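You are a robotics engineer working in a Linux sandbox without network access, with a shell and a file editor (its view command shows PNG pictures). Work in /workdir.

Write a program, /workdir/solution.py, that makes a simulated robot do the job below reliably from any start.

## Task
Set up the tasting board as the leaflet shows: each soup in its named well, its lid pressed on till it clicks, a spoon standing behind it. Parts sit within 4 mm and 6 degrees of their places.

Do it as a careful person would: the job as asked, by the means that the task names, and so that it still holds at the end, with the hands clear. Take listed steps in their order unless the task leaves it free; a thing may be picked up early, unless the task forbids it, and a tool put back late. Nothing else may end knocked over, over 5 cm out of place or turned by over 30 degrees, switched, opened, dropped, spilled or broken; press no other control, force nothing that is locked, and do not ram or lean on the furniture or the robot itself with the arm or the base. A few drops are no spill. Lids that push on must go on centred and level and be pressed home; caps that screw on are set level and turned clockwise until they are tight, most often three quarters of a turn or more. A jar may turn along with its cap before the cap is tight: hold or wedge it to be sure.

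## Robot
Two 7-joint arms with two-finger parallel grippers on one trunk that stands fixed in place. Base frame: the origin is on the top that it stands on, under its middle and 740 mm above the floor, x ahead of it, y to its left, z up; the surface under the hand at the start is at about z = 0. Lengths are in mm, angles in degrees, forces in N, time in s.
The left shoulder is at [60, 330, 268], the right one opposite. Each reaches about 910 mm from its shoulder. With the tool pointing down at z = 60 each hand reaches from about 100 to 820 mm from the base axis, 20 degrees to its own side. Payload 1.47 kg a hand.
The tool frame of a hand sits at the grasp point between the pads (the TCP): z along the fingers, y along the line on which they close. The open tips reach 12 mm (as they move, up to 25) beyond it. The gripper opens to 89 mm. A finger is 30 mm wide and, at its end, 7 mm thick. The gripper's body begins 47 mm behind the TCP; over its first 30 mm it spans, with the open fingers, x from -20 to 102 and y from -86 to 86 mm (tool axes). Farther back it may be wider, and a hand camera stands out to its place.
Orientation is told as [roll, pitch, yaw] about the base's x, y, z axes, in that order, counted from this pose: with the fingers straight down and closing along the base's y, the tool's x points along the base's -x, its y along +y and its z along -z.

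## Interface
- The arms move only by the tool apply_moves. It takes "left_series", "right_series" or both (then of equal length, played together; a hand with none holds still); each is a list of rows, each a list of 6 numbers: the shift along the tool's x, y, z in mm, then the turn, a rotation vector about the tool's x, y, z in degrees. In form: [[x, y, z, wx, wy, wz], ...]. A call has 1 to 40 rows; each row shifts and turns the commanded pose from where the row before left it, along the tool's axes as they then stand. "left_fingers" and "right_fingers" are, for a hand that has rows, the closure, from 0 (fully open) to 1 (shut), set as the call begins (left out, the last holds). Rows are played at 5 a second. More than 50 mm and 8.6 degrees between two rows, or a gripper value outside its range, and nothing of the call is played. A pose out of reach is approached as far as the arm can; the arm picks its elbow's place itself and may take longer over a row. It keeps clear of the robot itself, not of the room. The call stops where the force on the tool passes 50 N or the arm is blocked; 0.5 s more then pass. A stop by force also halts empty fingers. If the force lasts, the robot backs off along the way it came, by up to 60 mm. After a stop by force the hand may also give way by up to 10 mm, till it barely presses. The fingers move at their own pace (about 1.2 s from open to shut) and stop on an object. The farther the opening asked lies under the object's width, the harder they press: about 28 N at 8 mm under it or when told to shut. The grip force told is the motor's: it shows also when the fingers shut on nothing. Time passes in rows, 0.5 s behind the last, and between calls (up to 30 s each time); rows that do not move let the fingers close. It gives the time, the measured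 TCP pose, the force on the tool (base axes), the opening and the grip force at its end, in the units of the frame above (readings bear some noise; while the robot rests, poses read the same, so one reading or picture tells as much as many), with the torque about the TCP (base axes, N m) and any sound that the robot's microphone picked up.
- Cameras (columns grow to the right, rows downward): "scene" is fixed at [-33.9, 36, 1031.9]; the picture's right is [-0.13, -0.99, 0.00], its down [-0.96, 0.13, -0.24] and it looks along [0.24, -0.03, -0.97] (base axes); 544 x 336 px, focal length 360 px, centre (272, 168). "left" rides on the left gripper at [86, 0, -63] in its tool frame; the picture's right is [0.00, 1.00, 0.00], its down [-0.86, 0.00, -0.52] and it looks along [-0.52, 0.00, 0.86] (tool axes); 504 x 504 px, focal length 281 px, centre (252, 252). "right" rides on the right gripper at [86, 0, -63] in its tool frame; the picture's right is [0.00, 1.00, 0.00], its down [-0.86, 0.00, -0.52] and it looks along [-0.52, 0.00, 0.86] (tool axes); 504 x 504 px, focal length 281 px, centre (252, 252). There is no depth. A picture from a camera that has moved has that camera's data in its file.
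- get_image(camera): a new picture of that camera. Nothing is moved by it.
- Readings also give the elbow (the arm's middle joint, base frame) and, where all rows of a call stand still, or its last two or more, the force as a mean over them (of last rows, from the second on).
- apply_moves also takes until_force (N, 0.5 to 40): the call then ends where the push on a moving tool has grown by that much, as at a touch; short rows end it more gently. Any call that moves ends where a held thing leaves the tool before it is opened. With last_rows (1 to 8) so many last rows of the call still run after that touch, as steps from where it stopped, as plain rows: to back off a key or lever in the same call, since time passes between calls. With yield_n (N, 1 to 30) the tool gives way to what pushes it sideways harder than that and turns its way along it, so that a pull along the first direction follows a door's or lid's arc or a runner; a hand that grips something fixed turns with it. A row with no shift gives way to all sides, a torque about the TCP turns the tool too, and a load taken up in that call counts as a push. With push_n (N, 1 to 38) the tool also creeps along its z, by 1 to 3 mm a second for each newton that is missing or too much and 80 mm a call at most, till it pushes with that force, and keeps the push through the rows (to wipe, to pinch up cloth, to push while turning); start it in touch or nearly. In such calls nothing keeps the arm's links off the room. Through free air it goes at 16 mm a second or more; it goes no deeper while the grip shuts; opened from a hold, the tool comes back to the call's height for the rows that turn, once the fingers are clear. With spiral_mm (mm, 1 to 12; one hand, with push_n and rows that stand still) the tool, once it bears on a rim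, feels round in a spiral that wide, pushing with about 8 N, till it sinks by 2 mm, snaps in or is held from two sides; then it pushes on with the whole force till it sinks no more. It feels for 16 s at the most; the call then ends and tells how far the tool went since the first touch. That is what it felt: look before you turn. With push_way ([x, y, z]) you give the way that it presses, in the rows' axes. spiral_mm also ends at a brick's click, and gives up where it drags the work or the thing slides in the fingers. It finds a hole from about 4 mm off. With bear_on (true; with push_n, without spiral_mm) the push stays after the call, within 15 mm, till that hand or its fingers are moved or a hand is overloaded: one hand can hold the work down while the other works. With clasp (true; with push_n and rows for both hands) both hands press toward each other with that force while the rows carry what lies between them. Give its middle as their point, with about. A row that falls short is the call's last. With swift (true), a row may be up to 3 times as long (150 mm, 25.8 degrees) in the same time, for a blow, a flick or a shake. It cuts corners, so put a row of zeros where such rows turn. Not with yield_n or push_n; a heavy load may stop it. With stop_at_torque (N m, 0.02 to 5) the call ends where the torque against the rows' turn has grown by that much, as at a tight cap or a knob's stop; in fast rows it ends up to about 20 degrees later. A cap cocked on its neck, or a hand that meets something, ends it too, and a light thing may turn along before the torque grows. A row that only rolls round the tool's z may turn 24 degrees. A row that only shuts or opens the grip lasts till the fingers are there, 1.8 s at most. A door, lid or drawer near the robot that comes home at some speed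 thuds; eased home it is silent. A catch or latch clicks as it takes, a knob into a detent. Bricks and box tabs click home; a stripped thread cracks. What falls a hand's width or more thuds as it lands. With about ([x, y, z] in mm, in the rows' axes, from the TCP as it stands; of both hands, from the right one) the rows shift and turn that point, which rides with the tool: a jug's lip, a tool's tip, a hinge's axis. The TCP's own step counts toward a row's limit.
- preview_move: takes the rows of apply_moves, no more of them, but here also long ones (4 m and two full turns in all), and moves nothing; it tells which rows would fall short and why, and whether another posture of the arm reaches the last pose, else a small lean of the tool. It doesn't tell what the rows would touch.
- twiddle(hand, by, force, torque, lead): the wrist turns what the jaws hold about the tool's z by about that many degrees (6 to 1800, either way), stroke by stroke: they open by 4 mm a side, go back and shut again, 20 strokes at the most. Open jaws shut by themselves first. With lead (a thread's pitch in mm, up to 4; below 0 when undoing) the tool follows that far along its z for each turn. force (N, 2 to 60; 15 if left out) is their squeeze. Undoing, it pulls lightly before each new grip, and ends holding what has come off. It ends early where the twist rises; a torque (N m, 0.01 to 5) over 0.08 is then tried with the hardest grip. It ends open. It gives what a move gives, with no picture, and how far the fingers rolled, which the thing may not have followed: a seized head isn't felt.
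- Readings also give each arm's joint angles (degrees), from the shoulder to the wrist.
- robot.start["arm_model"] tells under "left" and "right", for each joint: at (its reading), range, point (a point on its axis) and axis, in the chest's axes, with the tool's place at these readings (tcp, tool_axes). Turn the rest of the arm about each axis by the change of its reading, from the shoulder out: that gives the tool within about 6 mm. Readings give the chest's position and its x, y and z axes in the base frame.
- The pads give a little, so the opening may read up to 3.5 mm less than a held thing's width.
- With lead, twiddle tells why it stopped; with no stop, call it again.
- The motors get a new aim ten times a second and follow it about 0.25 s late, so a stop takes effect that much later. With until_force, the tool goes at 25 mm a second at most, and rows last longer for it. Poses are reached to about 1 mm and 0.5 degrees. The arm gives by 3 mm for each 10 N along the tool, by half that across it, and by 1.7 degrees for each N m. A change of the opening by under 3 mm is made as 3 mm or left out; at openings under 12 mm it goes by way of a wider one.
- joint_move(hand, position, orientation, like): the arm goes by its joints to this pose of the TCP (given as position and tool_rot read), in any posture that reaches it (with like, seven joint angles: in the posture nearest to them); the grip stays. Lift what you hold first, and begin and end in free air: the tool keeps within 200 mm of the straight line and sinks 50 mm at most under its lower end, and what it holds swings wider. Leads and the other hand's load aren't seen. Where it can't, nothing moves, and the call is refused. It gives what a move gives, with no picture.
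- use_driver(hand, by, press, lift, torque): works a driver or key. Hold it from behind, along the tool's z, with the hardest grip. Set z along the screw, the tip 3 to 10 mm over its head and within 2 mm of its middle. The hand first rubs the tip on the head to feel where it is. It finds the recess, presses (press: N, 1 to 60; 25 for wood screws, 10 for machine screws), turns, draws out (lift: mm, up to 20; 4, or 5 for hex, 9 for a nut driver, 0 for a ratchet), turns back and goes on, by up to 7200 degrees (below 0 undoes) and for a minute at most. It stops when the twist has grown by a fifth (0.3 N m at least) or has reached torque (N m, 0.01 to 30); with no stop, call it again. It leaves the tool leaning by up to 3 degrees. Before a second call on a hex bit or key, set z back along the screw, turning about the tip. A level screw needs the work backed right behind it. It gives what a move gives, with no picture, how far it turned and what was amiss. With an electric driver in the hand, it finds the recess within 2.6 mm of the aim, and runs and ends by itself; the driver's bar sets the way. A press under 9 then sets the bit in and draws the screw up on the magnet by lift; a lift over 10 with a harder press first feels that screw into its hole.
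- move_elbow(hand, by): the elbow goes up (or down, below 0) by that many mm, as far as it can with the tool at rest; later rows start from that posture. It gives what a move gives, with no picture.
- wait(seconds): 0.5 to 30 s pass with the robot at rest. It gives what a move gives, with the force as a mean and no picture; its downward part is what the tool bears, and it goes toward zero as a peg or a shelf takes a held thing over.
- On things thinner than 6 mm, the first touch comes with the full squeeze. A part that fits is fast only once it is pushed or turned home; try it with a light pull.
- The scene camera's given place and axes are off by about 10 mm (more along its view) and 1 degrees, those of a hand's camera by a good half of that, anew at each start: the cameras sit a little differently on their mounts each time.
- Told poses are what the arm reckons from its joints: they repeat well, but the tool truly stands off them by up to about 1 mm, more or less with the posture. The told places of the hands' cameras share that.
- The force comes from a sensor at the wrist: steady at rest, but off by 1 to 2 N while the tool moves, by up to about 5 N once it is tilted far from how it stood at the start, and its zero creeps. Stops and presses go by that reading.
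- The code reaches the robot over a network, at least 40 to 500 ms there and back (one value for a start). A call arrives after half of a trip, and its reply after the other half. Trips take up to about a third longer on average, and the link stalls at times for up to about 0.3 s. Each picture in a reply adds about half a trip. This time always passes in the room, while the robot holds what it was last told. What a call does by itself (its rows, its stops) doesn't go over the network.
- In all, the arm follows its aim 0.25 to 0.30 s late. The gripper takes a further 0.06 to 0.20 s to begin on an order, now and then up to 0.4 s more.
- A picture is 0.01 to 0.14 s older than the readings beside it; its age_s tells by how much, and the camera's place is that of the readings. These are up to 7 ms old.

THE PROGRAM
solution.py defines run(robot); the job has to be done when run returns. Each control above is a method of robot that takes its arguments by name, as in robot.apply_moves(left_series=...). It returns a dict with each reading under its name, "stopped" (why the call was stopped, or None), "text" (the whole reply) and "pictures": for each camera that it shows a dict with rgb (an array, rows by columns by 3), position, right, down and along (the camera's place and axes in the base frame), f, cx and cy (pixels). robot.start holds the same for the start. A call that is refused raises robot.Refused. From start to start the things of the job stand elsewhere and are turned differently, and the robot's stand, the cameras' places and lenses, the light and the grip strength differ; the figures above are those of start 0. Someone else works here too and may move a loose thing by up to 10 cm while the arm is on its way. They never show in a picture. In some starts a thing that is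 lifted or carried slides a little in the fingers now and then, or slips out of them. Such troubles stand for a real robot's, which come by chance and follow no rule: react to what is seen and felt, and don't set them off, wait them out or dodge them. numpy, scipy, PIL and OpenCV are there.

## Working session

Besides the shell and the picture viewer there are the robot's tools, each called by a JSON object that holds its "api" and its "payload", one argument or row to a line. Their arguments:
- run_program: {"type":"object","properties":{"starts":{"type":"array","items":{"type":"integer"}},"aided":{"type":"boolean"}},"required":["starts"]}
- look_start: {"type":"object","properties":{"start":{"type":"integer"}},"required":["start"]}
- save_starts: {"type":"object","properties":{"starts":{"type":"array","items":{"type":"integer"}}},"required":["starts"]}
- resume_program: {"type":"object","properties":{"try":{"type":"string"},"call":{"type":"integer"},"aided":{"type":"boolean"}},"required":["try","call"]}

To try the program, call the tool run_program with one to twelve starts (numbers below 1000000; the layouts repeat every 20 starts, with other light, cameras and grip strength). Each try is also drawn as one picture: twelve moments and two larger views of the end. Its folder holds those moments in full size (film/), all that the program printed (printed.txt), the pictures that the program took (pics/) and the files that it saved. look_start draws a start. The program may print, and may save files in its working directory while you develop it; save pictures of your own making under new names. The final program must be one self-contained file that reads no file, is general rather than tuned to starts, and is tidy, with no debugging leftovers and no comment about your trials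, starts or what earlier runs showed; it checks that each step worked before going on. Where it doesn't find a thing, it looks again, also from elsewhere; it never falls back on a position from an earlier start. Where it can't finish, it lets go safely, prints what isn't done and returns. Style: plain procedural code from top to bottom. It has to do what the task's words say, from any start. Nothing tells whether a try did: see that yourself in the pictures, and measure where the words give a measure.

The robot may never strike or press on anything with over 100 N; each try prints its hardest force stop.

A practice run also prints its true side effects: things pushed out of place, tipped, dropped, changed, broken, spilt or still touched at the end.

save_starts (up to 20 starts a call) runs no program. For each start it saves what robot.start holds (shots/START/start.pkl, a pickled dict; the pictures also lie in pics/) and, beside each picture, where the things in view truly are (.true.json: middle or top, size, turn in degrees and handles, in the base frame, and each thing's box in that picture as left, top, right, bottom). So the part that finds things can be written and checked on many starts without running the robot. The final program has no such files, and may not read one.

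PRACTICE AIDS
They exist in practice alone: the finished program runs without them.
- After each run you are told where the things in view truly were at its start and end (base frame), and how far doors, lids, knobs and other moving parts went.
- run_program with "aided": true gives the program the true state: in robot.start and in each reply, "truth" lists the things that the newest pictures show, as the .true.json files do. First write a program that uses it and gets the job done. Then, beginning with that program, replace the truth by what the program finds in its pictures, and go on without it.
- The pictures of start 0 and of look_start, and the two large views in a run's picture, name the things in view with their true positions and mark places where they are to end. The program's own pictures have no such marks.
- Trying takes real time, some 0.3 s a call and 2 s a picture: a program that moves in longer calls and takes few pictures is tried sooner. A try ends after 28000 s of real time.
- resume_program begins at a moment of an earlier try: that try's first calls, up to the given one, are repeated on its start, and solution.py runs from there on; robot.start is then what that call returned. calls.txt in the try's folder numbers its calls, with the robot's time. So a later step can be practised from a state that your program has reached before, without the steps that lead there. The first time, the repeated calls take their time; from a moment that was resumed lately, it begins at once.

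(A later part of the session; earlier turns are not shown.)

```bash
cd /workdir && cat src/c_vision.py src/c_stray.py
```

```text
# ---------------------------------------------------------------- outlines of the things
# An outline is a list of edge points (x, y, z), each with the level direction (dx, dy) in
# which the picture gets brighter there.

def circle(radius, count, brighter, x=0, y=0, z=0):
    """A round edge; brighter is 1 where the outside is the brighter side, else -1."""
    angles = np.arange(count) * 2 * np.pi / count
    return [(x + radius * c, y + radius * s, z, brighter * c, brighter * s)
            for c, s in zip(np.cos(angles), np.sin(angles))]


def bead(radius, brighter):
    """An edge of a cup's rolled rim as it shows from the side of -x, but for where the pads touch."""
    return [(x, y, -0.95 * brighter * x / radius, dx, dy)
            for x, y, _, dx, dy in circle(radius, 32, brighter) if abs(y) < 0.95 * radius]


def oblong(x0, x1, half, pitch, z=0):
    """The edge of a bright oblong."""
    along, across = np.arange(-half + 5, half - 4, pitch), np.arange(x0 + 4, x1 - 3, pitch / 3)
    return ([(x, y, z, way, 0) for x, way in ((x0, 1), (x1, -1)) for y in along]
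            + [(x, way * half, z, 0, -way) for way in (1, -1) for x in across])


def loop(wide, long, z, across=0, count=20):
    """Points round an oval and a step ahead of each; it lies level, or upright if across is 2."""
    angles = np.arange(count)[:, None] * 2 * np.pi / count + [0, 0.1]
    points = np.zeros((count, 2, 3)) + [0, 0, z]
    points[..., 1] += wide * np.sin(angles)
    points[..., across] += long * np.cos(angles)
    return points


def handle(length, pitch):
    """The end of a spoon's handle and that much of its sides."""
    return ([point for point in circle(3, 20, -1) if point[0] < 0]
            + [(x, 3 * way, 0, 0, -way) for way in (1, -1) for x in np.arange(0, length, pitch)])


STRIP_EDGE = oblong(-58, -30, 160.2, 10, z=0.4)
HOLE_EDGES = [point for y in WELL_YS for point in circle(3.6, 10, 1, x=HOLE_X, y=y)]
WELL_EDGES = [point for y in WELL_YS for point in circle(20.7, 20, 1, y=y)]

# Each outline comes with the layer of the picture in which it shows best.
OUTLINES = {name: (layer, np.array(points, float)) for name, layer, points in (
    ("board", "grey", STRIP_EDGE + HOLE_EDGES),
    ("bare board", "grey", STRIP_EDGE + HOLE_EDGES + WELL_EDGES),
    ("well", "grey", circle(20.7, 32, 1)),
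    ("hole", "grey", circle(3.6, 20, 1)),
    ("cup", "blue", circle(25.7, 32, -1) + circle(23.8, 32, 1)),
    ("far cup", "blue", circle(26.6, 24, -1) + circle(22.6, 24, 1)),
    ("held cup", "blue", bead(25.3, -1) + bead(23.8, 1) + [point for point in circle(18.5, 36, -1, z=-43.1) if point[0] < -4]),
    ("lid", "blue", circle(28.4, 48, -1)),
    ("held lid", "blue", circle(18.2, 32, -1, z=10.6) + [point for point in circle(28.4, 48, -1, z=-7.4) if point[0] < -8]),
    ("block", "blue", oblong(-22, 22, 85, 8)),
    ("leaflet", "blue", [(0, y, 0, 1, 0) for y in range(-200, 201, 20)] + 3 * [(8, 214, 0, 0, -1), (8, -214, 0, 0, 1)]),
    ("tip", "warm", handle(7, 1.5)),
)}
SPOON_PARTS = np.array([np.vstack([loop(9.4, 16.3, BOWL_MIDDLE, 2) - [1.6, 0, 0], loop(6, 8.4, BOWL_MIDDLE, 2) + [1.3, 0, 0]]),
                        np.vstack([loop(2.8, 2.8, 14), loop(2.8, 2.8, 60)])])[:, :, 0]
NEARBY = [(x, y, 0) for x in (0, -4, 4) for y in (0, -4, 4)]


def hand_boxes(width):
    """The fingers, their links, the body and the camera as boxes (low, high) in tool axes."""
    half, tip = width / 2, 25 - 13 * (width / FULL_WIDTH) ** 3
    boxes = []
    for way in (1, -1):
        boxes += [np.sort([[-15, way * half, tip - 40], [15, way * (half + 12), tip]], axis=0),
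                  np.sort([[-18, way * (half + 4), -47], [18, way * (half + 36), tip - 36]], axis=0)]
    return np.array(boxes + [[[-40, -half - 42, -260], [40, half + 42, -47]], [[0, -40, -110], [102, 40, -47]]])


# ---------------------------------------------------------------- seeing

def make_view(hand, picture):
    """A picture with its camera, and with a mask of what the fingers leave free."""
    left, _, right = np.linalg.svd(np.array([picture["right"], picture["down"], picture["along"]], float).T)
    view = {"hand": hand, "told place": np.array(picture["position"], float), "told axes": left @ right,
            "f": picture["f"], "centre": np.array([picture["cx"], picture["cy"]]) - 0.5,
            "rgb": picture["rgb"].astype(np.float32)}
    view["blue"] = cv2.GaussianBlur(view["rgb"][..., 2], (0, 0), 0.6)
    view["grey"] = cv2.GaussianBlur(view["rgb"].mean(axis=2), (0, 0), 0.6)
    balanced = cv2.GaussianBlur(view["rgb"], (0, 0), 0.6) * np.float32(255 / white[hand])
    hue = cv2.cvtColor(balanced, cv2.COLOR_RGB2HSV)[..., 0]
    warmth = balanced[..., 0] - 1.7 * balanced[..., 2]
    view["warm"] = np.clip(warmth, 0, 40)
    view["orange"] = np.clip(warmth, 0, 80) * np.clip((14 - np.abs(hue - 25)) / 4, 0, 1)
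    view["free"] = np.zeros(view["grey"].shape, np.float32)
    view["free"][4:-4, 4:-4] = 1
    pose, axes = measured(hand)
    for box in hand_boxes(readings[hand + "_gripper_width"])[:4]:
        hide(view, np.array(list(product(*box.T))) @ axes.T + pose[:3])
    return view


def hide(view, points):
    """Masks the part of the picture that a body with these corners covers."""
    cv2.fillConvexPoly(view["free"], cv2.convexHull(np.clip(project(view, points), -5000, 5000).astype(np.int32)), 0)


def look(robot, hand):
    return make_view(hand, robot.get_image(camera=hand)["pictures"][hand])


def camera(view, fix=None):
    fix = mount[view["hand"]] if fix is None else fix
    axes = view["told axes"]
    return view["told place"] + axes @ fix[:3], axes @ Rotation.from_rotvec(fix[3:], degrees=True).as_matrix()


def project(view, points, fix=None):
    place, axes = camera(view, fix)
    local = (points - place) @ axes
    return view["centre"] + view["f"] * local[..., :2] / np.maximum(local[..., 2:], 1.0)


def values_at(image, pixels, order=1):
    return map_coordinates(image, [pixels[..., 1], pixels[..., 0]], order=order, prefilter=False)


def search(view, name, around, reach, yaws=(0,), cell=2.0, step=2.0, least=0.5):
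    """Poses within reach of a point where the picture fits an outline, the best first."""
    layer, outline = OUTLINES[name]
    margin, size = int((np.hypot(*outline[:, :2].T).max() + step) / cell) + 2, int(reach / cell)
    ticks = np.arange(-size - margin, size + margin + 1) * cell
    grid = np.stack(np.meshgrid(ticks, ticks, [0], indexing="ij"), axis=-1)[:, :, 0] + around[:3]
    pixels = project(view, grid).astype(np.float32)
    top = np.log(cv2.remap(view[layer], pixels, None, cv2.INTER_LINEAR) + 10)
    top[cv2.remap(view["free"], pixels, None, cv2.INTER_NEAREST) == 0] = np.nan
    scores = np.zeros((len(yaws), 2 * size + 1, 2 * size + 1), np.float32)
    for score, yaw in zip(scores, yaws):
        turn = turned([0, 0, 0, 0, yaw])[:2, :2]
        for point in outline:
            sides = [np.rint(turn @ (point[:2] + way * step * point[3:5]) / cell).astype(int) + margin for way in (1, -1)]
            bright, dark = (top[row:row + 2 * size + 1, column:column + 2 * size + 1] for row, column in sides)
            score += np.nan_to_num(np.tanh((bright - dark) / 0.15)) / len(outline)
    best = scores.max(axis=0)
    spread = int(20 / cell) * 2 + 1
    peaks = np.argwhere((best >= least) & (best == cv2.dilate(best, np.ones((spread, spread)))))
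    peaks = sorted(map(tuple, peaks), key=lambda peak: -best[peak])[:10]
    return [(np.r_[grid[row + margin, column + margin], 0, yaws[scores[:, row, column].argmax()]], best[row, column])
            for row, column in peaks]


def match_edges(view, name, pose, reach):
    """For each point of the outline at this pose: the edge nearby in the picture, if any."""
    layer, outline = OUTLINES[name]
    points, ways = outline[:, :3], np.c_[outline[:, 3:], np.zeros(len(outline))]
    pixels, beside, ahead = (project(view, placed(pose, points + shift))
                             for shift in (0, np.cross(ways, [0, 0, 0.1]), 0.1 * ways))
    normals = (beside - pixels)[:, ::-1] * [1, -1]
    normals /= np.linalg.norm(normals, axis=1, keepdims=True) + 1e-9
    normals *= np.sign((normals * (ahead - pixels)).sum(axis=1, keepdims=True))
    ticks = np.arange(-reach - 0.75, reach + 0.76, 0.25)
    profiles = values_at(view[layer], pixels[:, None] + ticks[:, None] * normals[:, None], order=3)
    slopes = profiles[:, 4:] - profiles[:, :-4]
    peak = np.clip(slopes.argmax(axis=1), 1, slopes.shape[1] - 2)
    before, at, after = (slopes[np.arange(len(peak)), peak + k] for k in (-1, 0, 1))
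    offsets = ticks[2:-2][peak] + 0.125 * np.clip((before - after) / (before - 2 * at + after - 1e-9), -2, 2)
    visible = values_at(view["free"], pixels, order=0) > 0
    found = visible & (at > 1 + 0.02 * profiles.mean(axis=1)) & (np.abs(offsets) < reach)
    return points[found], (pixels + offsets[:, None] * normals)[found], normals[found], visible.sum()


def misfit(view, match, pose, fix=None):
    points, pixels, normals, _ = match
    return ((project(view, placed(pose, points), fix) - pixels) * normals).sum(axis=1)


def fit(view, name, pose, slack, reaches=(5, 3, 2)):
    """Draws an outline onto the edges in the picture; slack tells how far each part of the
    pose may be off. Returns the pose and the share of the visible outline that bears it out."""
    first, slack = np.array(pose, float), np.array(slack, float)
    change = np.zeros(5)
    for reach in reaches:
        match = match_edges(view, name, first + change * slack, reach)
        if len(match[0]) < 8 or match[3] < 0.3 * len(OUTLINES[name][1]):
            return first, 0.0

        def errors(trial):
            off = misfit(view, match, first + trial * slack) / (0.2 * reach)
            return np.r_[np.sign(off) * np.sqrt(np.log1p(off ** 2)), trial]

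        change = least_squares(errors, change, max_nfev=20).x
    pose = first + change * slack
    return pose, (np.abs(misfit(view, match, pose)) < 1.0).sum() / match[3]


def best_fit(view, name, pose, shifts, slack, reaches=(5, 3, 2)):
    """The best of the fits that begin at these shifts from the pose."""
    return max((fit(view, name, pose + np.r_[shift, 0, 0], slack, reaches) for shift in shifts), key=lambda result: result[1])


def colour_at(view, points):
    pixels = project(view, np.array(points, float))
    pixels = pixels[values_at(view["free"], pixels, order=0) > 0]
    if len(pixels) < 0.5 * len(points):
        return None
    return np.median([values_at(view["rgb"][..., band], pixels) for band in range(3)], axis=1)


def soup_of(view, colour, backdrop):
    """Which soup has this colour. Glare only adds white, so the white part is left out; shade
    makes a colour dark, but not dull."""
    light, around = (np.array([colour, backdrop]) / white[view["hand"]]) ** 2.2
    tint = light - light.min()
    if tint.max() < min(0.27 * around.max(), 0.65 * light.max()):
        return DARK_SOUP
    hue = cv2.cvtColor(np.float32([[tint ** (1 / 2.2)]]), cv2.COLOR_RGB2HSV)[0, 0, 0]
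    return min(SOUP_HUES, key=lambda soup: abs((hue - SOUP_HUES[soup] + 180) % 360 - 180))


def soup_in(view, cup):
    colour = colour_at(view, placed(cup, np.array(circle(6, 8, 1, z=-8) + circle(11, 8, 1, z=-8))[:, :3]))
    return None if colour is None else soup_of(view, colour, np.median(view["rgb"][view["free"] > 0], axis=0))


def spoon_at(view, spot, least=2.5):
    """Whether a spoon's handle rises from the spot."""
    points = np.array(list(product((-2, 0, 2), (-2, 0, 2), range(4, 16, 2)))) + spot[:3]
    return values_at(view["orange"], project(view, points)).mean() > least


def spoon_end(view, guess):
    """Where the rounded end of a held spoon rests on the board, or None if it isn't near the guess.
    Its outline is taken to face the camera."""
    ball = np.r_[guess[:2], BOARD_TOP + KINDS["spoon"]["radius"]]
    x, y, z = ball - camera(view)[0]
    facing = np.r_[ball, np.degrees([-np.arctan2(np.hypot(x, y), -z), np.arctan2(y, x)])]
    for spread in (1, 2.5):
        ball, share = best_fit(view, "tip", facing, spread * np.array(NEARBY), (4, 3, 0, 0, 0))
        tip = np.r_[ball[:2], BOARD_TOP]
        if share > 0.5 and spoon_at(view, tip, 6):
            return tip
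    return None


def find_board(view, name, around, reach):
    """The board's pose, from that outline of it; None if it isn't in view. The wells are all
    alike, so a pose that is one well off fits too, only less well."""
    around = at_height(around, BOARD_TOP)
    poses = [pose for pose, _ in search(view, name, around, reach, np.arange(-30, 31, 2.0), 3, 4, least=0.25)[:4]]
    fits = [fit(view, name, pose, (9, 9, 8, 0, 3), (12, 8, 5, 3, 2)) for pose in poses + [around]]
    pose, share = max(fits, key=lambda result: result[1])
    return pose if share > 0.77 else None


def calibrate(hand, matches, board):
    """Works out how the camera sits, from views of the board with the wrist turned several ways."""
    def errors(values):
        fix, board, shifts = values[:6], np.r_[values[6:8], BOARD_TOP, 0, values[8]], values[9:].reshape(-1, 3)
        offs = [misfit(view, match, board + np.r_[shift, 0, 0], fix) / 0.3 for (view, match), shift in zip(matches, shifts)]
        offs = np.concatenate(offs)
        return np.r_[np.sign(offs) * np.sqrt(2 * np.sqrt(1 + offs ** 2) - 2), fix * [0.2, 0.2, 0.12, 2, 2, 2], 4 * shifts.ravel()]

    first = np.r_[mount[hand], board[[0, 1, 4]], np.zeros(3 * len(matches))]
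    values = least_squares(errors, first, max_nfev=40).x
    mount[hand] = values[:6]
    return np.r_[values[6:8], BOARD_TOP, 0, values[8]]


def on_board(x, y, z):
    board = world["board"]
    return np.r_[placed(board, [x, y, 0])[:2], z, 0, board[4]]


def in_block(y):
    block = world["block"]
    return np.r_[placed(block, [0, y, 0])[:2], BLOCK_FLOOR, 0, block[4]]


def over_board(poses, margin=0):
    local = np.abs((poses[..., :3] - world["board"][:3]) @ turned(world["board"]))
    return (local[..., 0] < 63 + margin) & (local[..., 1] < 165 + margin)


def loose(pose):
    """Whether a place lies on the free top: not on the board, nor among the stock behind."""
    middle = world["middle"]
    return not over_board(pose) and 0 < pose[0] < middle[0] + TABLE_BACK and abs(pose[1] - middle[1]) < TABLE_HALF


def find_block(view, around, reach):
    peaks = search(view, "block", np.r_[around[:2], BLOCK_TOP], reach, np.arange(-90, 90, 5.0), 3, 5, least=0.7)
    fits = [fit(view, "block", pose, (4, 4, 0, 0, 3)) for pose, _ in peaks[:3]]
    fits = [(share, pose) for pose, share in fits if share > 0.8 and loose(pose)]
    return max(fits, key=lambda pair: pair[0])[1] if fits else None


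def notice(view, around, reach):
    """Notes the loose cups and lids that the view shows within reach of a point."""
    for pose, _ in search(view, "far cup", np.r_[around[:2], KINDS["cup"]["depth"]], reach, cell=1, least=0.65):
        soup = soup_in(view, pose)
        if soup and loose(pose):
            world["cups"] = {name: cup for name, cup in world["cups"].items() if gap(cup, pose) > 25} | {soup: pose}
    for pose, _ in search(view, "lid", np.r_[around[:2], KINDS["lid"]["depth"]], reach, step=4, least=0.7):
        pose, share = fit(view, "lid", pose, (4, 4, 0, 0, 0))
        colour = colour_at(view, placed(pose, np.array(circle(24, 16, 1))[:, :3]))
        pale = colour is not None and np.ptp(np.log(colour / white[view["hand"]])) < 0.25
        if share > 0.85 and pale and loose(pose):
            world["lids"] = [lid for lid in world["lids"] if gap(lid, pose) > 35] + [pose]


def stance_of(view, y):
    """From right above the spoon behind the well at y, by fitting its silhouette: its hole's pose at
    the height of the bowl, and the spoon's lean (x, y) and twist in degrees. None if it isn't there."""
    lid, share = best_fit(view, "lid", on_board(0, y, KINDS["lid"]["to"]), 2 * np.array(NEARBY), (3, 3, 2, 0, 0))
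    hole = raised(target_of("spoon", y), BOWL_MIDDLE)
    if share > 0.6:
        hole[:2] = placed(lid, [HOLE_X, 0, 0])[:2]
    ticks = np.arange(-24, 24, 0.25)
    grid = np.stack(np.meshgrid(ticks, ticks, [0]), axis=-1)[:, :, 0]
    pixels, eye = project(view, placed(hole, grid)), (camera(view)[0] - hole[:3]) @ turned(hole)
    blot = grid[values_at(view["orange"], pixels) > 30]
    if len(blot) < 300:
        return None
    warm = values_at(view["rgb"] @ ([255, 0, -255] / white[view["hand"]]), pixels, order=3)
    warm = np.clip((warm - np.percentile(warm, 30, axis=0) - 36) / 20, -1, 1)

    def mismatch(stance):
        axes = turned([0, 0, 0, 0, stance[2]]).T + np.outer([0, 0, 1], np.radians([*stance[:2], 0]))
        points = SPOON_PARTS @ axes + [*stance[3:], -BOWL_MIDDLE] - eye
        mask = np.zeros(warm.shape, np.uint8)
        for part in (eye - points * eye[2] / points[..., 2:])[..., :2]:
            cv2.fillConvexPoly(mask, cv2.convexHull(np.int32((part + 24) * 64 + 0.5)), 255, cv2.LINE_AA, 4)
        return stance[3:] @ stance[3:] - (mask * warm).sum() / (255 * 16)

    lean = 0.87 * blot.mean(axis=0)[:2]
    guesses = np.array([[np.r_[lean, twist + half, 0, 0] for half in (0, 180)] for twist in range(0, 180, 10)])
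    steps, limits = np.vstack([np.zeros(5), np.diag([1.5, 1.5, 8, 1, 1])]), {"xatol": 0.05, "fatol": 0.05}
    fits = [minimize(mismatch, guess, method="Nelder-Mead", options={"initial_simplex": guess + steps, **limits})
            for guess in min(guesses, key=lambda pair: sum(map(mismatch, pair)))]
    stance = min(fits, key=lambda result: result.fun).x
    return hole, stance[:2], (stance[2] + 180) % 360 - 180


# ---------------------------------------------------------------- finding a thing that has fallen

# Per kind: the height of its middle over its marked point, its edges, and points inside it.
SHAPES = {
    "cup": (-18, np.vstack([loop(24.8, 24.8, 0, count=36), loop(18, 18, -44, count=12)]),
            np.vstack([loop(17, 17, -10, count=6), loop(12, 12, -34, count=6)])[:, 0]),
    "lid": (0, np.vstack([loop(28.4, 28.4, 0), loop(28.4, 28.4, -7.4), loop(18.2, 18.2, 10.6, count=14)]),
            np.vstack([loop(25, 25, -3, count=10), loop(12, 12, 8, count=3), loop(0, 0, -3, count=1)])[:, 0]),
    "spoon": (45, np.vstack([loop(9.5, 15, BOWL_MIDDLE, 2),
                             [[(0, y, z), (0, y, z + 1)] for y in (-3, 3) for z in range(3, 60, 5)]]),
              np.vstack([loop(6, 11, BOWL_MIDDLE, 2, 6)[:, 0], [(0, 0, z) for z in (2, 4, 20, 40, 55)]])),
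}


def evidence(view, kind, soup):
    """Three layers: the edges in the picture with their direction (as twice its angle, in two
    parts), and how much the colour is like that of the thing."""
    light = np.log(cv2.GaussianBlur(view["rgb"], (0, 0), 0.7) / np.float32(white[view["hand"]]) + 0.03)
    down, right = np.gradient(light, axis=(0, 1))
    slopes = right + 1j * down
    edges = (slopes ** 2).sum(axis=2) / ((np.abs(slopes) ** 2).sum(axis=2) + 0.004)
    tint = light[..., ::2] - light[..., 1:2]
    if kind == "cup":
        wood = np.median(np.vstack([tint[np.linalg.norm(tint - WOOD_TINT, axis=2) < 0.12], WOOD_TINT]), axis=0)
        *way, least = SOUP_TINTS[soup]
        like = np.clip(((tint - wood) @ way - least) / 0.06, 0, 1)
        like *= np.clip((-0.4 - light[..., 1]) / 0.2, soup != DARK_SOUP, 1)
    elif kind == "lid":
        like = np.clip(2.5 - np.linalg.norm(tint - [-0.02, 0.03], axis=2) / 0.08, 0, 1)
        like *= np.clip((light[..., 1] + 1.1) / 0.2, 0, 1)
    else:
        like = np.clip(view["orange"] / 40, 0, 1)
    return np.dstack([edges.real, edges.imag, like]).astype(np.float32) * view["free"][..., None]


def clearance(points, margin):
    """How high these points are over the table, the board or what sits in its wells, all taken
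    to be wider by the margin."""
    local = (points - world["board"][:3]) @ turned(world["board"])
    ground = BOARD_TOP * over_board(points, margin)
    for y in WELL_YS:
        off = np.hypot(local[..., 0], local[..., 1] - y)
        ground[off < 20.7 - margin] = 9
        for kind, top in (("cup", 53), ("lid", 63)):
            if (kind, y) in world["done"]:
                ground[off < KINDS[kind]["radius"] + margin] = top
    return points[..., 2] - ground


def support(views, layers, kind, poses):
    """How well the pictures bear out the thing's edges and colour, with its middle at these poses."""
    middle, edges, inside = SHAPES[kind]
    points = np.vstack([edges[:, 0], edges[:, 1], inside]) - [0, 0, middle]
    points = points @ turned(poses).transpose(0, 2, 1) + poses[:, None, :3]
    count, length, scores = len(edges), np.linalg.norm(edges[:, 1] - edges[:, 0], axis=1), []
    for view, layer in zip(views, layers):
        pixels = project(view, points).astype(np.float32)
        values = cv2.remap(layer, pixels, None, cv2.INTER_LINEAR)
        scale = np.linalg.norm(poses[:, :3] - view["told place"], axis=1, keepdims=True) / view["f"] / length
        along = (pixels[:, count:2 * count] - pixels[:, :count]) @ [1, 1j] * scale + 1e-6
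        fits = -((values[:, :count, :2] @ [1, -1j]) * along ** 2).real / np.maximum(np.abs(along), np.abs(along) ** 2)
        scores.append((0.3 + fits.mean(axis=1)) * values[:, 2 * count:, 2].mean(axis=1))
    lowest = clearance(points, -5).min(axis=1)
    return np.mean(scores, axis=0) - np.clip(0.03 * (np.abs(lowest - 2) - 5), 0, 0.3)


def settle(views, layers, kind, middle):
    """The pose with its middle near that point that fits the pictures best, and how well it does.
    Poses are tried at random, and the best of them are varied less and less."""
    rng, best = np.random.default_rng(0), np.tile(np.r_[middle, 0, 0, 0], (400, 1))
    for spread, keep in ((7, 200), (4, 100), (3, 60), (2, 40), (1.5, 20), (1, 10), (0.6, 10), (0.3, 1)):
        trials = np.repeat(best, 20, axis=0)
        trials += rng.normal(size=trials.shape) * spread * np.repeat([1, 0.025 if kind == "spoon" else 0.05], 3)
        trials[:, 3:] /= np.linalg.norm(trials[:, 3:], axis=1, keepdims=True)
        poses = np.c_[trials[:, :3], np.degrees(np.arccos(trials[:, 5])), np.degrees(np.arctan2(trials[:, 4], trials[:, 3]))]
        scores = support(views, [cv2.GaussianBlur(layer, (0, 0), 0.7 + 0.5 * spread) for layer in layers], kind, poses)
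        best = trials[np.argsort(-scores)[:keep]]
    return poses[scores.argmax()], scores.max()


def locate(views, kind, soup, around, reach, others):
    """The middle and turn of a thing that may lie any way round within reach of a point, apart
    from the middles of the others, and how well the pictures bear that out."""
    layers, ticks = [evidence(view, kind, soup) for view in views], np.arange(-reach, reach + 1, 4)
    middles = np.array(list(product(around[0] + ticks, around[1] + ticks, range(3, 45 if kind == "spoon" else 66, 4))))
    likeness = np.mean([values_at(cv2.GaussianBlur(layer[..., 2], (0, 0), 3 if kind == "spoon" else 12), project(view, middles))
                        for view, layer in zip(views, layers)], axis=0)
    likeness[np.abs(clearance(middles, -5) - 18) > 20] = 0
    likeness[(middles - world["leaflet"][:3]) @ turned(world["leaflet"])[:, 0] > 10] = 0
    if world["block"] is not None:
        likeness[np.abs((middles - world["block"][:3]) @ turned(world["block"]) / [22, 85, 99]).max(axis=1) < 1] = 0
    for x, y, radius, _ in fixtures():
        likeness[np.hypot(middles[:, 0] - x, middles[:, 1] - y) < radius + 20] = 0
    apart = 40 if kind == "cup" else 20
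    for other in others:
        likeness[np.linalg.norm(middles - other, axis=1) < apart + 8] = 0
    found = [(None, 0)]
    for _ in range(6 if reach > 50 else 2):
        middle = middles[likeness.argmax()]
        likeness[np.linalg.norm(middles - middle, axis=1) < 30] = 0
        pose, score = settle(views, layers, kind, middle)
        free = all(gap(pose, post) > post[2] + 15 for post in fixtures())
        if free and all(np.linalg.norm(pose[:3] - other) > apart for other in others):
            found.append((pose, score))
    note("located", *max(found, key=lambda pair: pair[1]))
    return max(found, key=lambda pair: pair[1])
```

```bash
cd /workdir && cat src/d_plan.py src/z_dev.py build.sh; cat tmp/drill.py tmp/res_spoon.py tmp/off.py tmp/ed.py
```

```text
# ---------------------------------------------------------------- choosing grips and ways

def fixtures():
    """The robot's stands, the side wall and the stock at the back, as upright posts (x, y, radius, height)."""
    middle = world["middle"]
    posts = [(*shoulder[:2], 55, 500) for shoulder in SHOULDER.values()] + [(15, 0, 55, 500)]
    posts += [(x, middle[1] + TABLE_HALF + 100, 100, 500) for x in range(0, 800, 50)]
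    return posts + [(middle[0] + TABLE_BACK + 50, middle[1] + y, 50, 120) for y in range(-TABLE_HALF, TABLE_HALF, 40)]


def obstacles():
    """All that stands on the table, as such posts."""
    posts = fixtures()
    posts += [(*placed(world["leaflet"], [x, y, 0])[:2], 12, 1.75 * x + 10)
              for x in range(10, 170, 20) for y in range(-200, 201, 20)]
    posts += [(*on_board(x, y, 0)[:2], 18, BOARD_TOP) for x in (-47, 47) for y in range(-150, 151, 25)]
    posts += [(*cup[:2], 26, cup[2] + 1) for cup in world["cups"].values()]
    posts += [(*lid[:2], 28, lid[2] + 7) for lid in world["lids"]]
    for kind, y in world["done"]:
        posts.append((*target_of(kind, y)[:2], *{"cup": (26, 54), "lid": (28, 63), "spoon": (9, 100)}[kind]))
    if world["block"] is not None:
        posts += [(*in_block(y)[:2], 26, BLOCK_TOP) for y in BLOCK_YS] + [(*in_block(y)[:2], 9, 97) for y in world["spoons"]]
    return np.array(posts, float)


def target_of(kind, y):
    return on_board(HOLE_X if kind == "spoon" else 0, y, KINDS[kind]["to"])


def hand_points(width, back):
    """Points all over the hand, up to that far behind the TCP, in tool axes."""
    points = np.vstack([list(product(*(np.linspace(low, high, int((high - low) / 26) + 2) for low, high in box.T)))
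                        for box in hand_boxes(width)])
    return points[points[:, 2] > -back]


def with_hand(poses, points):
    return np.einsum("nij,pj->npi", tool_axes(poses), points) + poses[:, None, :3]


def tightness(poses, width, spot=None):
    """A cost for how near the hand at each pose comes to each sort of thing, but for the one at the spot."""
    points, posts = with_hand(poses, hand_points(width, 200)), obstacles()
    if spot is not None:
        distances = np.hypot(*(posts[:, :2] - spot[:2]).T)
        posts = posts[(distances > 12) & (distances < 300)]
    least = {0: np.full(len(poses), 30.0)}
    for x, y, radius, height in posts:
        beside, over = np.hypot(points[..., 0] - x, points[..., 1] - y) - radius, points[..., 2] - height
        least[radius] = np.minimum(least.get(radius, 30), np.maximum(beside, over).min(axis=1))
    return np.linalg.norm([0.1 * (30 - room) ** 2 for room in least.values()], axis=0)


def folding(hand, poses):
    """A cost for how tightly the arm folds on its way down to each pose."""
    span = np.minimum(arm_span(hand, poses), arm_span(hand, raised(poses, 55)))
    return 2 * np.maximum(165 - span, 0) if hand == "left" else 0.5 * np.maximum(150 - span, 0)


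def mistrust(poses, near=(20, 20, 20, 3, 14)):
    """A cost for poses near those in which a grip has failed."""
    return sum(25 * (np.abs(poses - missed) < near).all(axis=1) for missed in world["missed"])


def grip_poses(kind, spot, pitch, yaws):
    """Poses of the hand with a thing at that spot between its fingers."""
    poses = np.array([[*spot[:2], spot[2] + KINDS[kind]["above"], pitch, yaw] for yaw in yaws])
    if kind == "lid":
        poses[:, 2] += 14 * abs(np.sin(np.radians(pitch))) - 24 * (1 - np.cos(np.radians(pitch)))
        poses[:, :3] -= 14 * tool_axes(poses)[..., 2] * [1, 1, 0]
    return poses


def ranked_grips(kind, spots, target):
    """Ways to take one of the things at these spots to the target, the best first: the hand, the
    spot, and the hand's poses at both ends. Upright is best; near a shoulder the hand has to lean."""
    grips, usual = [], "left" if kind == "cup" else "right"
    pitches = {"cup": (0, -8, -16, -24, -32, 12), "lid": (0, -6, -12, -18), "spoon": (0, 10, 20, -10)}[kind]
    turns = np.arange(-360, 361, 180.0) + 90 if kind == "spoon" else np.arange(-360, 361, 15.0)
    for pitch, hand, spot in product(pitches, SIDE, spots):
        picks, puts = (grip_poses(kind, end, pitch, turns + (kind == "spoon") * end[4]) for end in (spot, target))
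        picks = picks[within_reach(hand, picks) & within_reach(hand, raised(picks, 70))]
        puts = puts[within_reach(hand, puts) & within_reach(hand, raised(puts, 60))
                    & (within_reach(hand, puts * [1, 1, 1, 0, 1]) | (kind != "lid"))]
        if not len(picks) or not len(puts):
            continue
        pick_costs, put_costs = (tightness(poses, KINDS[kind]["open"], end) + 0.02 * np.abs(winding(hand, poses) - 140)
                                 for poses, end in ((picks, spot), (puts, target)))
        pick_costs += folding(hand, picks) + mistrust(picks)
        swing = puts[None, :, 4] - picks[:, None, 4]
        costs = abs(pitch) + 20 * (hand != usual) + pick_costs[:, None] + put_costs + 0.03 * np.abs(swing)
        if kind == "spoon":
            costs[np.cos(np.radians(swing - target[4] + spot[4])) < 0] = np.inf
        grips += [(row.min(), hand, spot, pick, puts[row.argmin()]) for pick, row in zip(picks, costs) if row.min() < np.inf]
    return [grip[1:] for grip in sorted(grips, key=lambda grip: grip[0])]


def choose_grip(robot, kind, spots, target):
    """The best grip that the arm can really get to and carry through."""
    grips = ranked_grips(kind, spots, target)
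    for count, allowed in ((8, EASY), (40, EASY), (100, RISKY)):
        for hand, spot, pick, put in grips[:count]:
            park(robot, OTHER[hand])
            way = way_between(aim[hand][0], raised(pick, 55), 150) + [pick] + way_between(pick, put, 120)
            if can_follow(robot, hand, way, allowed):
                return hand, spot, pick, put
        for hand in SIDE:
            park(robot, hand)
    raise Stuck(f"no hand can take the {kind} to its place")


def low_ways(hand, kind, held, end):
    """Ways for the held thing to the end pose, the best first. They keep it low and over bare
    table, where a fall does least harm, and pass over other things only if need be."""
    start, size, posts = aim[hand][0], KINDS[kind], obstacles()
    underside = held + [0, 0, -size["depth"]] @ tool_axes(end)
    points = np.vstack([underside, hand_points(size["width"], 50)])
    margins, headroom = np.vstack([[size["radius"] + 10, SLIDE_ROOM]] + [[13, 9]] * (len(points) - 1)).T[..., None]
    low, high = np.minimum(start, end)[:2] - 100, np.maximum(start, end)[:2] + 101
    posts = posts[(posts[:, 3] < 200) & (posts[:, :2] > low - 140).all(axis=1) & (posts[:, :2] < high + 140).all(axis=1)]
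    ways = []
    for via in product(np.arange(low[0], high[0], 45), np.arange(low[1], high[1], 45)):
        first, second = gap(start, via), gap(via, end)
        corners = np.array([start, np.r_[via, 0, start[3:] + (end - start)[3:] * first / (first + second)], end])
        marks = np.linspace(0, first + second, int(max((first + second) / 16, abs(end[4] - start[4]) / 7)) + 2)
        poses = np.array([np.interp(marks, [0, first, first + second], part) for part in corners.T]).T * [1, 1, 0, 1, 1]
        spread = with_hand(poses, points)
        near = np.hypot(spread[..., :1] - posts[:, 0], spread[..., 1:2] - posts[:, 1]) < posts[:, 2] + margins
        floor = CARRY_HEIGHT - spread[:, 0, 2]
        needs = np.clip(np.where(near, posts[:, 3] + headroom - spread[..., 2:], 0).max(axis=(1, 2)), floor, floor + 100)
        poses[:, 2] = (needs - 1.5 * np.maximum(np.abs(marks - marks[:, None]) - 20, 0)).max(axis=1)
        if within_reach(hand, poses[2:-2]).all():
            risk = 1 + (poses[:, 2] - floor) / 10 + 3 * over_board(spread[:, 0], 30)
            ways.append((risk.mean() * (first + second), np.vstack([poses, end])))
    return [way for _, way in sorted(ways, key=lambda way: way[0])]


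def roomiest(robot, hand, poses, costs, width, spot=None):
    """Of these poses, the one that the arm can come down to with most room at least cost, or None."""
    usable = np.flatnonzero(within_reach(hand, poses) & within_reach(hand, raised(poses, 60)))
    costs = costs + folding(hand, poses) + mistrust(poses)
    usable = usable[np.argsort(costs[usable])[:200]]
    usable = usable[np.argsort(costs[usable] + tightness(poses[usable], width, spot))]
    for count, allowed in SHORTLISTS:
        for pose in poses[usable[:count]]:
            if can_follow(robot, hand, way_between(aim[hand][0], pose, 170), allowed):
                return pose
    return None


def free_places(hand, pitch):
    """Poses at that pitch with the hand down on the bare table in front, and what each costs."""
    spots = np.array([(x, world["middle"][1] + y, 0, pitch, 0) for x in range(170, 460, 35) for y in range(-420, 421, 40)], float)
    spots[:, 2] -= with_hand(spots[:1], hand_points(0, 200))[..., 2].min()
    posts = obstacles()
    room = (np.linalg.norm(spots[:, None, :2] - posts[:, :2], axis=2) - posts[:, 2]).min(axis=1) * ~over_board(spots)
    best = np.argsort(-room)[:max(10, (room > 60).sum())]
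    poses = np.array([np.r_[spot[:4], bearing(hand, spot) + SIDE[hand] * turn]
                      for spot in spots[best] for turn in range(60, 301, 30)])
    way, out = (np.linalg.norm(poses[:, :2] - place[:2], axis=1) for place in (aim[hand][0], SHOULDER[hand]))
    costs = 0.05 * way + 0.3 * np.maximum(300 - out, 0) + 0.05 * np.abs(winding(hand, poses) - 180)
    return poses, costs + np.repeat(np.maximum(100 - room[best], 0), 9)


def nearer_hand(spot):
    return "left" if spot[1] > 0 else "right"


def laying_places(robot, hand, upright, target):
    """Poses in which the hand can lay down a spoon that it would hold upright at that pitch, and what
    each costs: little only where a hand can then come at the spoon lengthwise, from its bowl."""
    poses, costs = free_places(hand, upright - 90 * np.sign(upright))
    costs += 6 * mistrust(poses, (90, 90, 40, 90, 45))
    options, efforts = [], np.full(len(poses), 600.0)
    for taker in SIDE:
        takes = poses * [1, 1, 0, 0, 1] + [0, 0, 22, 70, 180 * (upright > 0)]
        takes[:, 4] -= SIDE[taker] * 360 * (winding(taker, takes) // 360)
        effort = 2 * tightness(takes, 22) + 0.2 * np.abs(winding(taker, takes) - 180) + folding(taker, takes)
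        usable = within_reach(hand, poses) & within_reach(taker, takes) & within_reach(taker, raised(takes, 90)) & (effort < 200)
        options += [(effort[n] + 40 * (taker != nearer_hand(target)), n, taker, takes[n]) for n in np.flatnonzero(usable)]
    for effort, n, taker, take in sorted(options, key=lambda option: option[0] + costs[option[1]]):
        way = way_between(aim[taker][0], take, 150)
        if (efforts < 600).sum() < 12 and strain(taker, way) <= CRAMPED and (taker != hand or can_follow(robot, hand, way)):
            efforts[n] = min(efforts[n], effort + 60 * strain(taker, way))
    return poses, costs + efforts


def fallen_grips(kind, thing, target):
    """Ways to take a fallen thing across its axis, the best first: the hand, its pose, the pitch
    at which it would then hold the thing upright, and whether it could go straight on to the target.
    Near the ground the pads take the thing with a corner."""
    grips, width = [], 2 * KINDS[kind]["radius"]
    turns = np.array([(0, 0, 0, pitch, thing[4] + turn) for pitch in range(-30, 71, 10) for turn in range(-540, 541, 10)])
    turns = turns[np.abs(tool_axes(turns)[..., 1] @ turned(thing)[:, 2]) < (0.1 if kind == "spoon" else 0.27)]
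    axes = tool_axes(turns)
    up = turned(thing)[:, 2] @ axes
    upright = np.degrees(np.arctan2(up[:, 0], -up[:, 2]))
    corner = np.einsum("nij,nj->ni", axes, np.outer(np.sign(turns[:, 3]), [-15, 0, 0]) + [0, 0, 15])
    points = np.vstack([hand_points(width, 200), hand_points(width + 16, 200)])
    for rank, along in enumerate(FALLEN_GRIPS[kind]):
        poses = np.c_[placed(thing, [0, 0, along]) - (points[:, 2].max() - 15) * axes[..., 2], turns[:, 3:]]
        part = clearance(with_hand(poses, points[points[:, 2] > 0]), 1).min(axis=1) / corner[:, 2]
        poses[:, :3] -= np.clip(part, 0.3, 0.85 if kind == "spoon" else 0.6)[:, None] * corner
        costs = 0.5 * tightness(poses, width + 16, thing) + 0.2 * np.abs(poses[:, 3]) + 60 * np.abs(up[:, 1]) + 5 * rank
        costs += 20 * np.clip(-1.5 - clearance(with_hand(poses, points), 1).min(axis=1), 0, 10) + mistrust(poses)
        if kind != "spoon":
            costs += 0.2 * np.abs(upright) + 2 * np.abs(upright - np.clip(upright, *PUT_PITCHES[kind]))
        for hand in SIDE:
            usable = within_reach(hand, poses) & within_reach(hand, raised(poses, 90))
            extra = 0.03 * np.abs(winding(hand, poses) - 180) + 0.02 * gap(thing, SHOULDER[hand]) + folding(hand, poses)
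            direct = (kind == "spoon" and rank == 0) & (np.abs(upright) < 34)
            extra -= (65 if hand == nearer_hand(target) else 50) * direct
            grips += [(costs[n] + extra[n], hand, poses[n], upright[n], direct[n]) for n in np.flatnonzero(usable)]
    return [grip[1:] for grip in sorted(grips, key=lambda grip: grip[0])]


def choose_fallen_grip(robot, kind, thing, target):
    """The best grip on a fallen thing that the arm can really get to."""
    grips = fallen_grips(kind, thing, target)
    for count, allowed in ((1, CRAMPED), *SHORTLISTS[1:]):
        for hand, pick, upright, direct in grips[:count]:
            park(robot, OTHER[hand])
            if can_follow(robot, hand, way_between(aim[hand][0], raised(pick, 70), 150) + [pick], allowed):
                return hand, pick, upright, direct
        for hand in SIDE:
            park(robot, hand)
    raise Stuck(f"no hand can get at the fallen {kind}")




# ---- development wrapper
import pickle, time, traceback
np.set_printoptions(precision=1, suppress=True, linewidth=200)
LOG = open('log.txt', 'w')
DEV = {'n': 0, 'pic': 0, 'el': -999, 'truth': []}
def note(*a):
    print('   #', *[round(float(x), 2) if isinstance(x, (float, np.floating)) else x for x in a], file=LOG, flush=True)
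def _near(r, h):
    p = readings[h + '_position']
    T = [t for t in r.get('truth') or [] if gap(t['centre'], p) < 30 and 'board' not in t['name'] and 'block' not in t['name']]
    return ' | '.join(f"{t['name'].split()[0] if 'soup' in t['name'] else t['name'].split()[1]} d{(np.array(t['centre']) - p).round(1).tolist()} z{t['foot_top_z']} yaw{t['yaw']} tilt{t['tilt']}" for t in T)
def _tilt(y):
    return ['T%d Y%d' % (t['tilt'], t['yaw'] + 90) + str((np.array(t['centre'][:2]) - [b['centre'][:2] for b in DEV['truth'] if b['name'] == 'tasting board'][0] - [50, y]).tolist()) for t in DEV['truth'] if t['name'] == 'tasting spoon' and gap(t['centre'], target_of('spoon', y)) < 20]
def _true(kind, p):
    T = [t for t in DEV['truth'] if {'cup': 'soup', 'lid': 'lid', 'spoon': 'tasting spoon'}[kind] in t['name']]
    return [(np.array(t['centre']) - p[:3], t['tilt']) for t in sorted(T, key=lambda t: gap(t['centre'], p))[:1]]
def _load(robot):
    import json
    cfg = min(json.load(open('/workdir/tmp/resume.json')), key=lambda c: abs(c['t'] - robot.start['t']))
    DEV['cfg'] = cfg; note(cfg, robot.start['t'])
    d = pickle.load(open(cfg['pkl'], 'rb')); world.update(d['world']); world.setdefault('faults', {}); mount.update(d['mount']); white.update(d['white'])
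    readings.update(pickle.load(open('/workdir/shots/0/start.pkl', 'rb'))); readings.update(robot.start)
    for hand in SIDE: aim[hand] = measured(hand)
class Proxy:
    def __init__(s, robot): s.r = robot; s.start = robot.start; s.Refused = robot.Refused
    def __getattr__(s, name):
        def call(**k):
            if DEV['n'] > 1500: raise SystemError('too many calls')
            r = getattr(s.r, name)(**k); DEV['n'] += 1
            h = k.get('hand') or k.get('camera') or ('left' if 'left_series' in k else 'right')
            if name == 'get_image':
                DEV['pic'] += 1; DEV['truth'] = r.get('truth') or []
                pickle.dump({'pic': r['pictures'][h], 'r': {a: b for a, b in readings.items() if a not in ('pictures', 'arm_model', 'truth')}, 'truth': r.get('truth'), 'mount': dict(mount), 'white': dict(white), 'world': world, 'tag': DEV.get('tag')}, open(f"{h[0]}{DEV['n']:03d}.pkl", 'wb'))
                print(DEV['n'], h[0], 'PIC', _near(r, h), file=LOG, flush=True)
            elif name == 'preview_move':
                if 'fall short' in r['text']: print(DEV['n'], h[0], 'PREVIEW', r['text'][:150], file=LOG, flush=True)
            elif h + '_position' in r:
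                DEV['el'] = max(DEV['el'], r['left_elbow'][1] - world['middle'][1])
                extra = [l[:170] for l in r['text'].split('\n') if not l.startswith(('left_', 'right_', 'chest', 't:', 'left joints', 'right joints', 'stops so', 'head'))]
                extra = ['TOUCH' if 'as much as was asked' in l else l for l in extra]
                print(DEV['n'], h[0], name[:5], {a: (round(b, 2) if isinstance(b, float) else b) for a, b in k.items() if 'series' not in a and a not in ('hand', 'position', 'orientation', 'like')} or '', r[h + '_position'], r[h + '_tool_rot'], 'F', r[h + '_ft_force'], 'w', r[h + '_gripper_width'], 'q', [round(a) for a in r[h + '_joint angles']], 't', r['t'], extra or '', file=LOG, flush=True)
            return r
        return call
def _trace(name, tag=False):
    f = globals()[name]
    def g(*a, **k):
        args = [x for x in a if isinstance(x, (str, int))]
        if tag: DEV['tag'] = (name, *args); print('==', name, *args, file=LOG, flush=True)
        t0 = time.process_time(); r = f(*a, **k)
        if not tag: note(name, *args, '->', r, 'cpu', time.process_time() - t0)
        return r
    globals()[name] = g
for _n in ('serve', 'survey', 'meet_board', 'leave_cup', 'press_lid', 'set_spoon', 'fetch', 'deliver', 'straighten', 'put_aside', 'hunt', 'lift_fallen'): _trace(_n, True)
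for _n in ('choose_grip', 'sight'): _trace(_n)
_run = run
def run(robot):
    try: _run(Proxy(robot))
    except Exception: traceback.print_exc(file=LOG); print(traceback.format_exc()[-400:])
    note('mount', mount, 'elbow-by', DEV['el'], world)
    print('elbow', round(DEV['el']), 'done', len(world['done']), world['faults'])
#!/bin/sh
cd /workdir
cat src/a_head.py src/b_motion.py src/c_vision.py src/c_stray.py src/d_plan.py src/e_job.py > solution.py
if [ "$1" = final ]; then python3 tmp/strip.py; else cat src/z_dev.py >> solution.py; fi
python3 -m py_compile solution.py && wc -l solution.py

# ---- practice drill: each spoon is let go of once on its way
PATIENCE = 6000
_deliver, DROPPED = deliver, set()
def deliver(robot, hand, kind, y, put, held):
    if kind != 'spoon' or y in DROPPED:
        return _deliver(robot, hand, kind, y, put, held)
    DROPPED.add(y)
    rng = np.random.default_rng(int(abs(robot.start['right_position'][1] * 10)) + y + 500)
    a, b, P = aim[hand][0], target_of(kind, y), obstacles()
    for _ in range(500):
        p = (a + (b - a) * rng.uniform())[:2] + rng.normal(size=2) * 35
        if (np.linalg.norm(p - P[:, :2], axis=1) - P[:, 2]).min() > 8 and not over_board(np.r_[p, 0], 5) and p[0] < b[0] + 30: break
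    carry(robot, hand, kind, held, np.r_[p, 112, a[3:]])
    note('DRILL', p)
    move(robot, hand, [aim[hand][0] + np.r_[rng.normal(size=2) * 12, 0, 0, 0]], 4, width=30, rest=3)
    return False

PATIENCE = 6000
def _run(robot):
    _load(robot)
    kind, y = 'spoon', DEV['cfg']['y']
    last = aim[DEV['cfg']['hand']][0]
    for _ in range(7):
        fallen = hunt(robot, kind, y, [last])
        hand, put, held = lift_fallen(robot, kind, y, fallen)
        if put is not None and deliver(robot, hand, kind, y, put, held): break
        last = aim[hand][0]
        set_fingers(robot, hand, 30); rise(robot, hand, 180)
    let_go(robot)
import pickle,glob,time,numpy as np,cv2
np.set_printoptions(precision=2,suppress=True,linewidth=170)
note=lambda *a:None
for f in ('a_head','b_motion','c_vision','c_stray','d_plan','e_job'): exec(compile(open(f'/workdir/src/{f}.py').read(),f,'exec'))
for _h in SIDE: mount[_h]=np.zeros(6);white[_h]=np.ones(3)*220
def lv(f):
    d=pickle.load(open(f,'rb'));h='left' if f.split('/')[-1][0]=='l' else 'right'
    readings.update(d['r']);mount.update(d.get('mount',{}));white.update(d.get('white',{}));world.update(d.get('world',{}));v=make_view(h,d['pic']);v['truth']=d.get('truth');return v
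def truth(run):
    T={}
    for f in glob.glob(run+'/*.pkl'):
        for t in pickle.load(open(f,'rb'))['truth'] or []: T[(t['name'],tuple(t['centre']))]=t
    return list(T.values())
RUNS=[r for r in sorted(glob.glob('/workdir/runs/009_*')) if not r.endswith('25')]+['/workdir/runs/008_start15']
def draw(v,items,f=None):
    im=v['rgb'].copy();im[v['free']==0]=im[v['free']==0]*.6+[60,0,60];im=np.ascontiguousarray(im.astype(np.uint8)[...,::-1])
    for name,pose in items:
        for p in project(v,placed(pose,OUTLINES[name][1][:,:3])): cv2.circle(im,(int(round(p[0])),int(round(p[1]))),1,(0,255,255),-1)
    return im[::-1,::-1]
def sheet(ims,cols,f='/workdir/tmp/a.png',sc=1):
    ims=[cv2.resize(i,None,fx=sc,fy=sc,interpolation=cv2.INTER_AREA) for i in ims]
    while len(ims)%cols: ims.append(ims[0]*0)
    cv2.imwrite(f,np.vstack([np.hstack(ims[r:r+cols]) for r in range(0,len(ims),cols)]))
def bake(v):
    v['told place'],v['told axes']=camera(v);v['white']=white[v['hand']].copy()
    for h in SIDE: mount[h]=np.zeros(6)
    return v
def sub(p,a,b):
    p='/workdir/src/'+p; s=open(p).read(); assert s.count(a)==1,(p,a,s.count(a)); open(p,'w').write(s.replace(a,b))
def between(p,a,b,new):
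    p='/workdir/src/'+p; s=open(p).read(); i=s.index(a); j=s.index(b,i) if b else len(s); open(p,'w').write(s[:i]+new+s[j:])
```

```bash
cd /workdir && ls runs | tail -20; ls runs/067_start140 | head -20; sed -n 318,350p runs/067_start140/calls.txt | cut -c1-260; cat tmp/peek.py
```

```text
061_start126
062_start125
063_start125
064_start127
064_start128
065_start127
066_start127
067_start129
067_start130
067_start131
067_start132
067_start133
067_start134
067_start135
067_start136
067_start137
067_start138
067_start139
067_start140
068_start140
calls.txt
film
film.png
pics
printed.txt
solution.py
318 525.2 s apply_moves
319 526.5 s apply_moves
320 528.0 s apply_moves
321 528.2 s get_image
322 528.6 s preview_move
323 532.1 s apply_moves
324 532.3 s get_image
325 533.9 s apply_moves
326 534.1 s get_image
327 536.2 s apply_moves
328 537.5 s apply_moves
329 539.2 s apply_moves
330 539.8 s preview_move
331 541.8 s apply_moves
332 546.3 s apply_moves
333 546.5 s get_image
334 547.8 s apply_moves
335 548.7 s apply_moves
336 548.9 s get_image
337 550.2 s apply_moves
338 551.1 s apply_moves
339 551.3 s get_image
340 553.0 s apply_moves
341 554.0 s apply_moves
342 554.1 s get_image
343 554.7 s preview_move
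344 554.9 s preview_move
345 555.0 s preview_move
346 555.2 s preview_move
347 555.4 s preview_move
348 555.6 s preview_move
349 555.8 s preview_move
350 556.0 s preview_move
def run(robot):
    s = robot.start
    print({k: s[k] for k in ('t', 'right_position', 'right_ft_force', 'right_wrist_torque', 'right_gripper_width', 'right_gripper_force')})
    r = robot.get_image(camera='right')
    for t in r.get('truth') or []:
        if 'spoon' in t['name'] and 'carton' not in t['name']: print(t['name'], t['centre'], t['tilt'], t['yaw'], t['foot_top_z'])
    r = robot.wait(seconds=1); print(r['right_ft_force'], r['right_wrist_torque'])
```

```bash
cd /workdir && cat runs/068_start140/printed.txt; cat tmp/sp.sh tmp/chk.sh; ls tmp/*.py | head -100 | tr '\n' ' '; ls runs/*/log.txt | wc -l
```

```text
{'t': 541.8, 'right_position': [391.4, -398.5, 120.8], 'right_ft_force': [-0.7, -0.9, 0.1], 'right_wrist_torque': [0.12, -0.13, 0.0], 'right_gripper_width': 4.0, 'right_gripper_force': 13.6}
tasting spoon [368.0, 112.0, 55.0] 0 -90.0 [9.0, 100.0]
tasting spoon [371.0, 28.0, 54.0] 8 -90.0 [8.0, 101.0]
tasting spoon [364.0, -49.0, 55.0] 7 -90.0 [9.0, 100.0]
tasting spoon [389.0, -399.0, 58.0] 1 -96.0 [12.0, 104.0]
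spoon block [396.0, -334.0, 11.0] 0 -96.0 [0.0, 22.0]
[-0.6, -0.6, 0.0] [0.06, -0.18, 0.0]
#!/bin/sh
# per spoon: the steps of its recovery
for d in /workdir/runs/$1*; do echo "-- $(basename $d)"
awk '/== serve spoon 120/{p=1} p' $d/log.txt | python3 -c "
import sys,re
o=''
for l in sys.stdin:
    n=lambda:[round(float(x)) for x in re.search(r'\[([^]]*)\]',l)[1].split()]
    if l.startswith('== serve'): o+='\n'+l.split()[-1]+':'
    elif 'DRILL' in l: o+=' D'+str(n()).replace(' ','')
    elif '# fallen' in l: o+=' '+l.split()[3][0]+str(n()).replace(' ','')
    elif l.startswith('== put_aside'): o+='>lay'
    elif '# seat' in l: o+=' s%d'%n()[2]
    elif '# TRUE' in l: o+=' T'+(re.findall(r'\), (\d+)\)',l) or ['?'])[0]
    elif 'STUCK' in l: o+=' '+l.strip()
    elif 'leant' in l or 'passed its' in l: o+=' HIT'
    elif 'out of reach' in l and 'PREVIEW' not in l: o+=' OOR'
    elif l.startswith('== straighten'): o+=('\nS:' if 'S:' not in o else ' |')
    elif '# stance' in l: o+=' '+''.join((re.findall(r\"'T(\d+) Y(-?\d+)\",l) and ['%s/%s'%re.findall(r\"'T(\d+) Y(-?\d+)\",l)[0]]) or ['?'])
print(o.strip())"
done
#!/bin/sh
# chk.sh runprefix : recoveries and final spoon stances
for d in /workdir/runs/$1*; do
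  echo "-- $(basename $d): $(grep -E '^== (hunt|lift_fallen|put_aside)|STUCK|BOARD|passed its|leant|-> None' $d/log.txt | sed 's/.*passed its.*/FORCE/; s/.*leant on something, up to \([0-9]*\).*/LEANT\1/; s/== //; s/ *# sight \([a-z]*\).*/unseen-\1/; s/ *# BOARD.*/BOARD/' | cut -c1-70 | uniq -c | sed 's/^ *1 //; s/^ *//' | tr '\n' ';' | cut -c1-600)"
  echo "     stances $(grep -c '# stance' $d/log.txt): $(grep '# stance' $d/log.txt | tail -4 | sed "s/.*\['//; s/'\]//" | tr '\n' ' ')"
done
tmp/ba.py tmp/crop.py tmp/drill.py tmp/e1.py tmp/e10.py tmp/e2.py tmp/e3.py tmp/e4.py tmp/e5.py tmp/e6.py tmp/e7.py tmp/e8.py tmp/e9.py tmp/ed.py tmp/el1.py tmp/el2.py tmp/el3.py tmp/ev.py tmp/f1.py tmp/f2.py tmp/f3.py tmp/f4.py tmp/f5.py tmp/fl1.py tmp/fl2.py tmp/fl3.py tmp/g1.py tmp/g10.py tmp/g11.py tmp/g12.py tmp/g2.py tmp/g3.py tmp/g4.py tmp/g5.py tmp/g6.py tmp/g7.py tmp/g8.py tmp/g9.py tmp/grid.py tmp/h1.py tmp/h2.py tmp/h3.py tmp/hl1.py tmp/hl2.py tmp/ih.py tmp/ih2.py tmp/k1.py tmp/k2.py tmp/k3.py tmp/k4.py tmp/kin.py tmp/lay.py tmp/lib0.py tmp/ln.py tmp/m1.py tmp/m2.py tmp/mont.py tmp/off.py tmp/or.py tmp/peek.py tmp/pk.py tmp/q.py tmp/relay.py tmp/relay2.py tmp/res.py tmp/res_spoon.py tmp/s1.py tmp/s2.py tmp/s3.py tmp/s4.py tmp/s5.py tmp/s6.py tmp/s7.py tmp/s8.py tmp/sp.py tmp/spt.py tmp/strip.py tmp/sw.py tmp/sw2.py tmp/sw3.py tmp/t1.py tmp/t2.py tmp/t3.py tmp/t4.py tmp/t5.py tmp/t52.py tmp/t6.py tmp/t7.py tmp/t8.py tmp/t83.py tmp/t84.py tmp/t85.py tmp/t86.py tmp/t87.py tmp/t90.py tmp/t91.py tmp/t92.py tmp/t93.py tmp/tp.py tmp/tp2.py 182
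```

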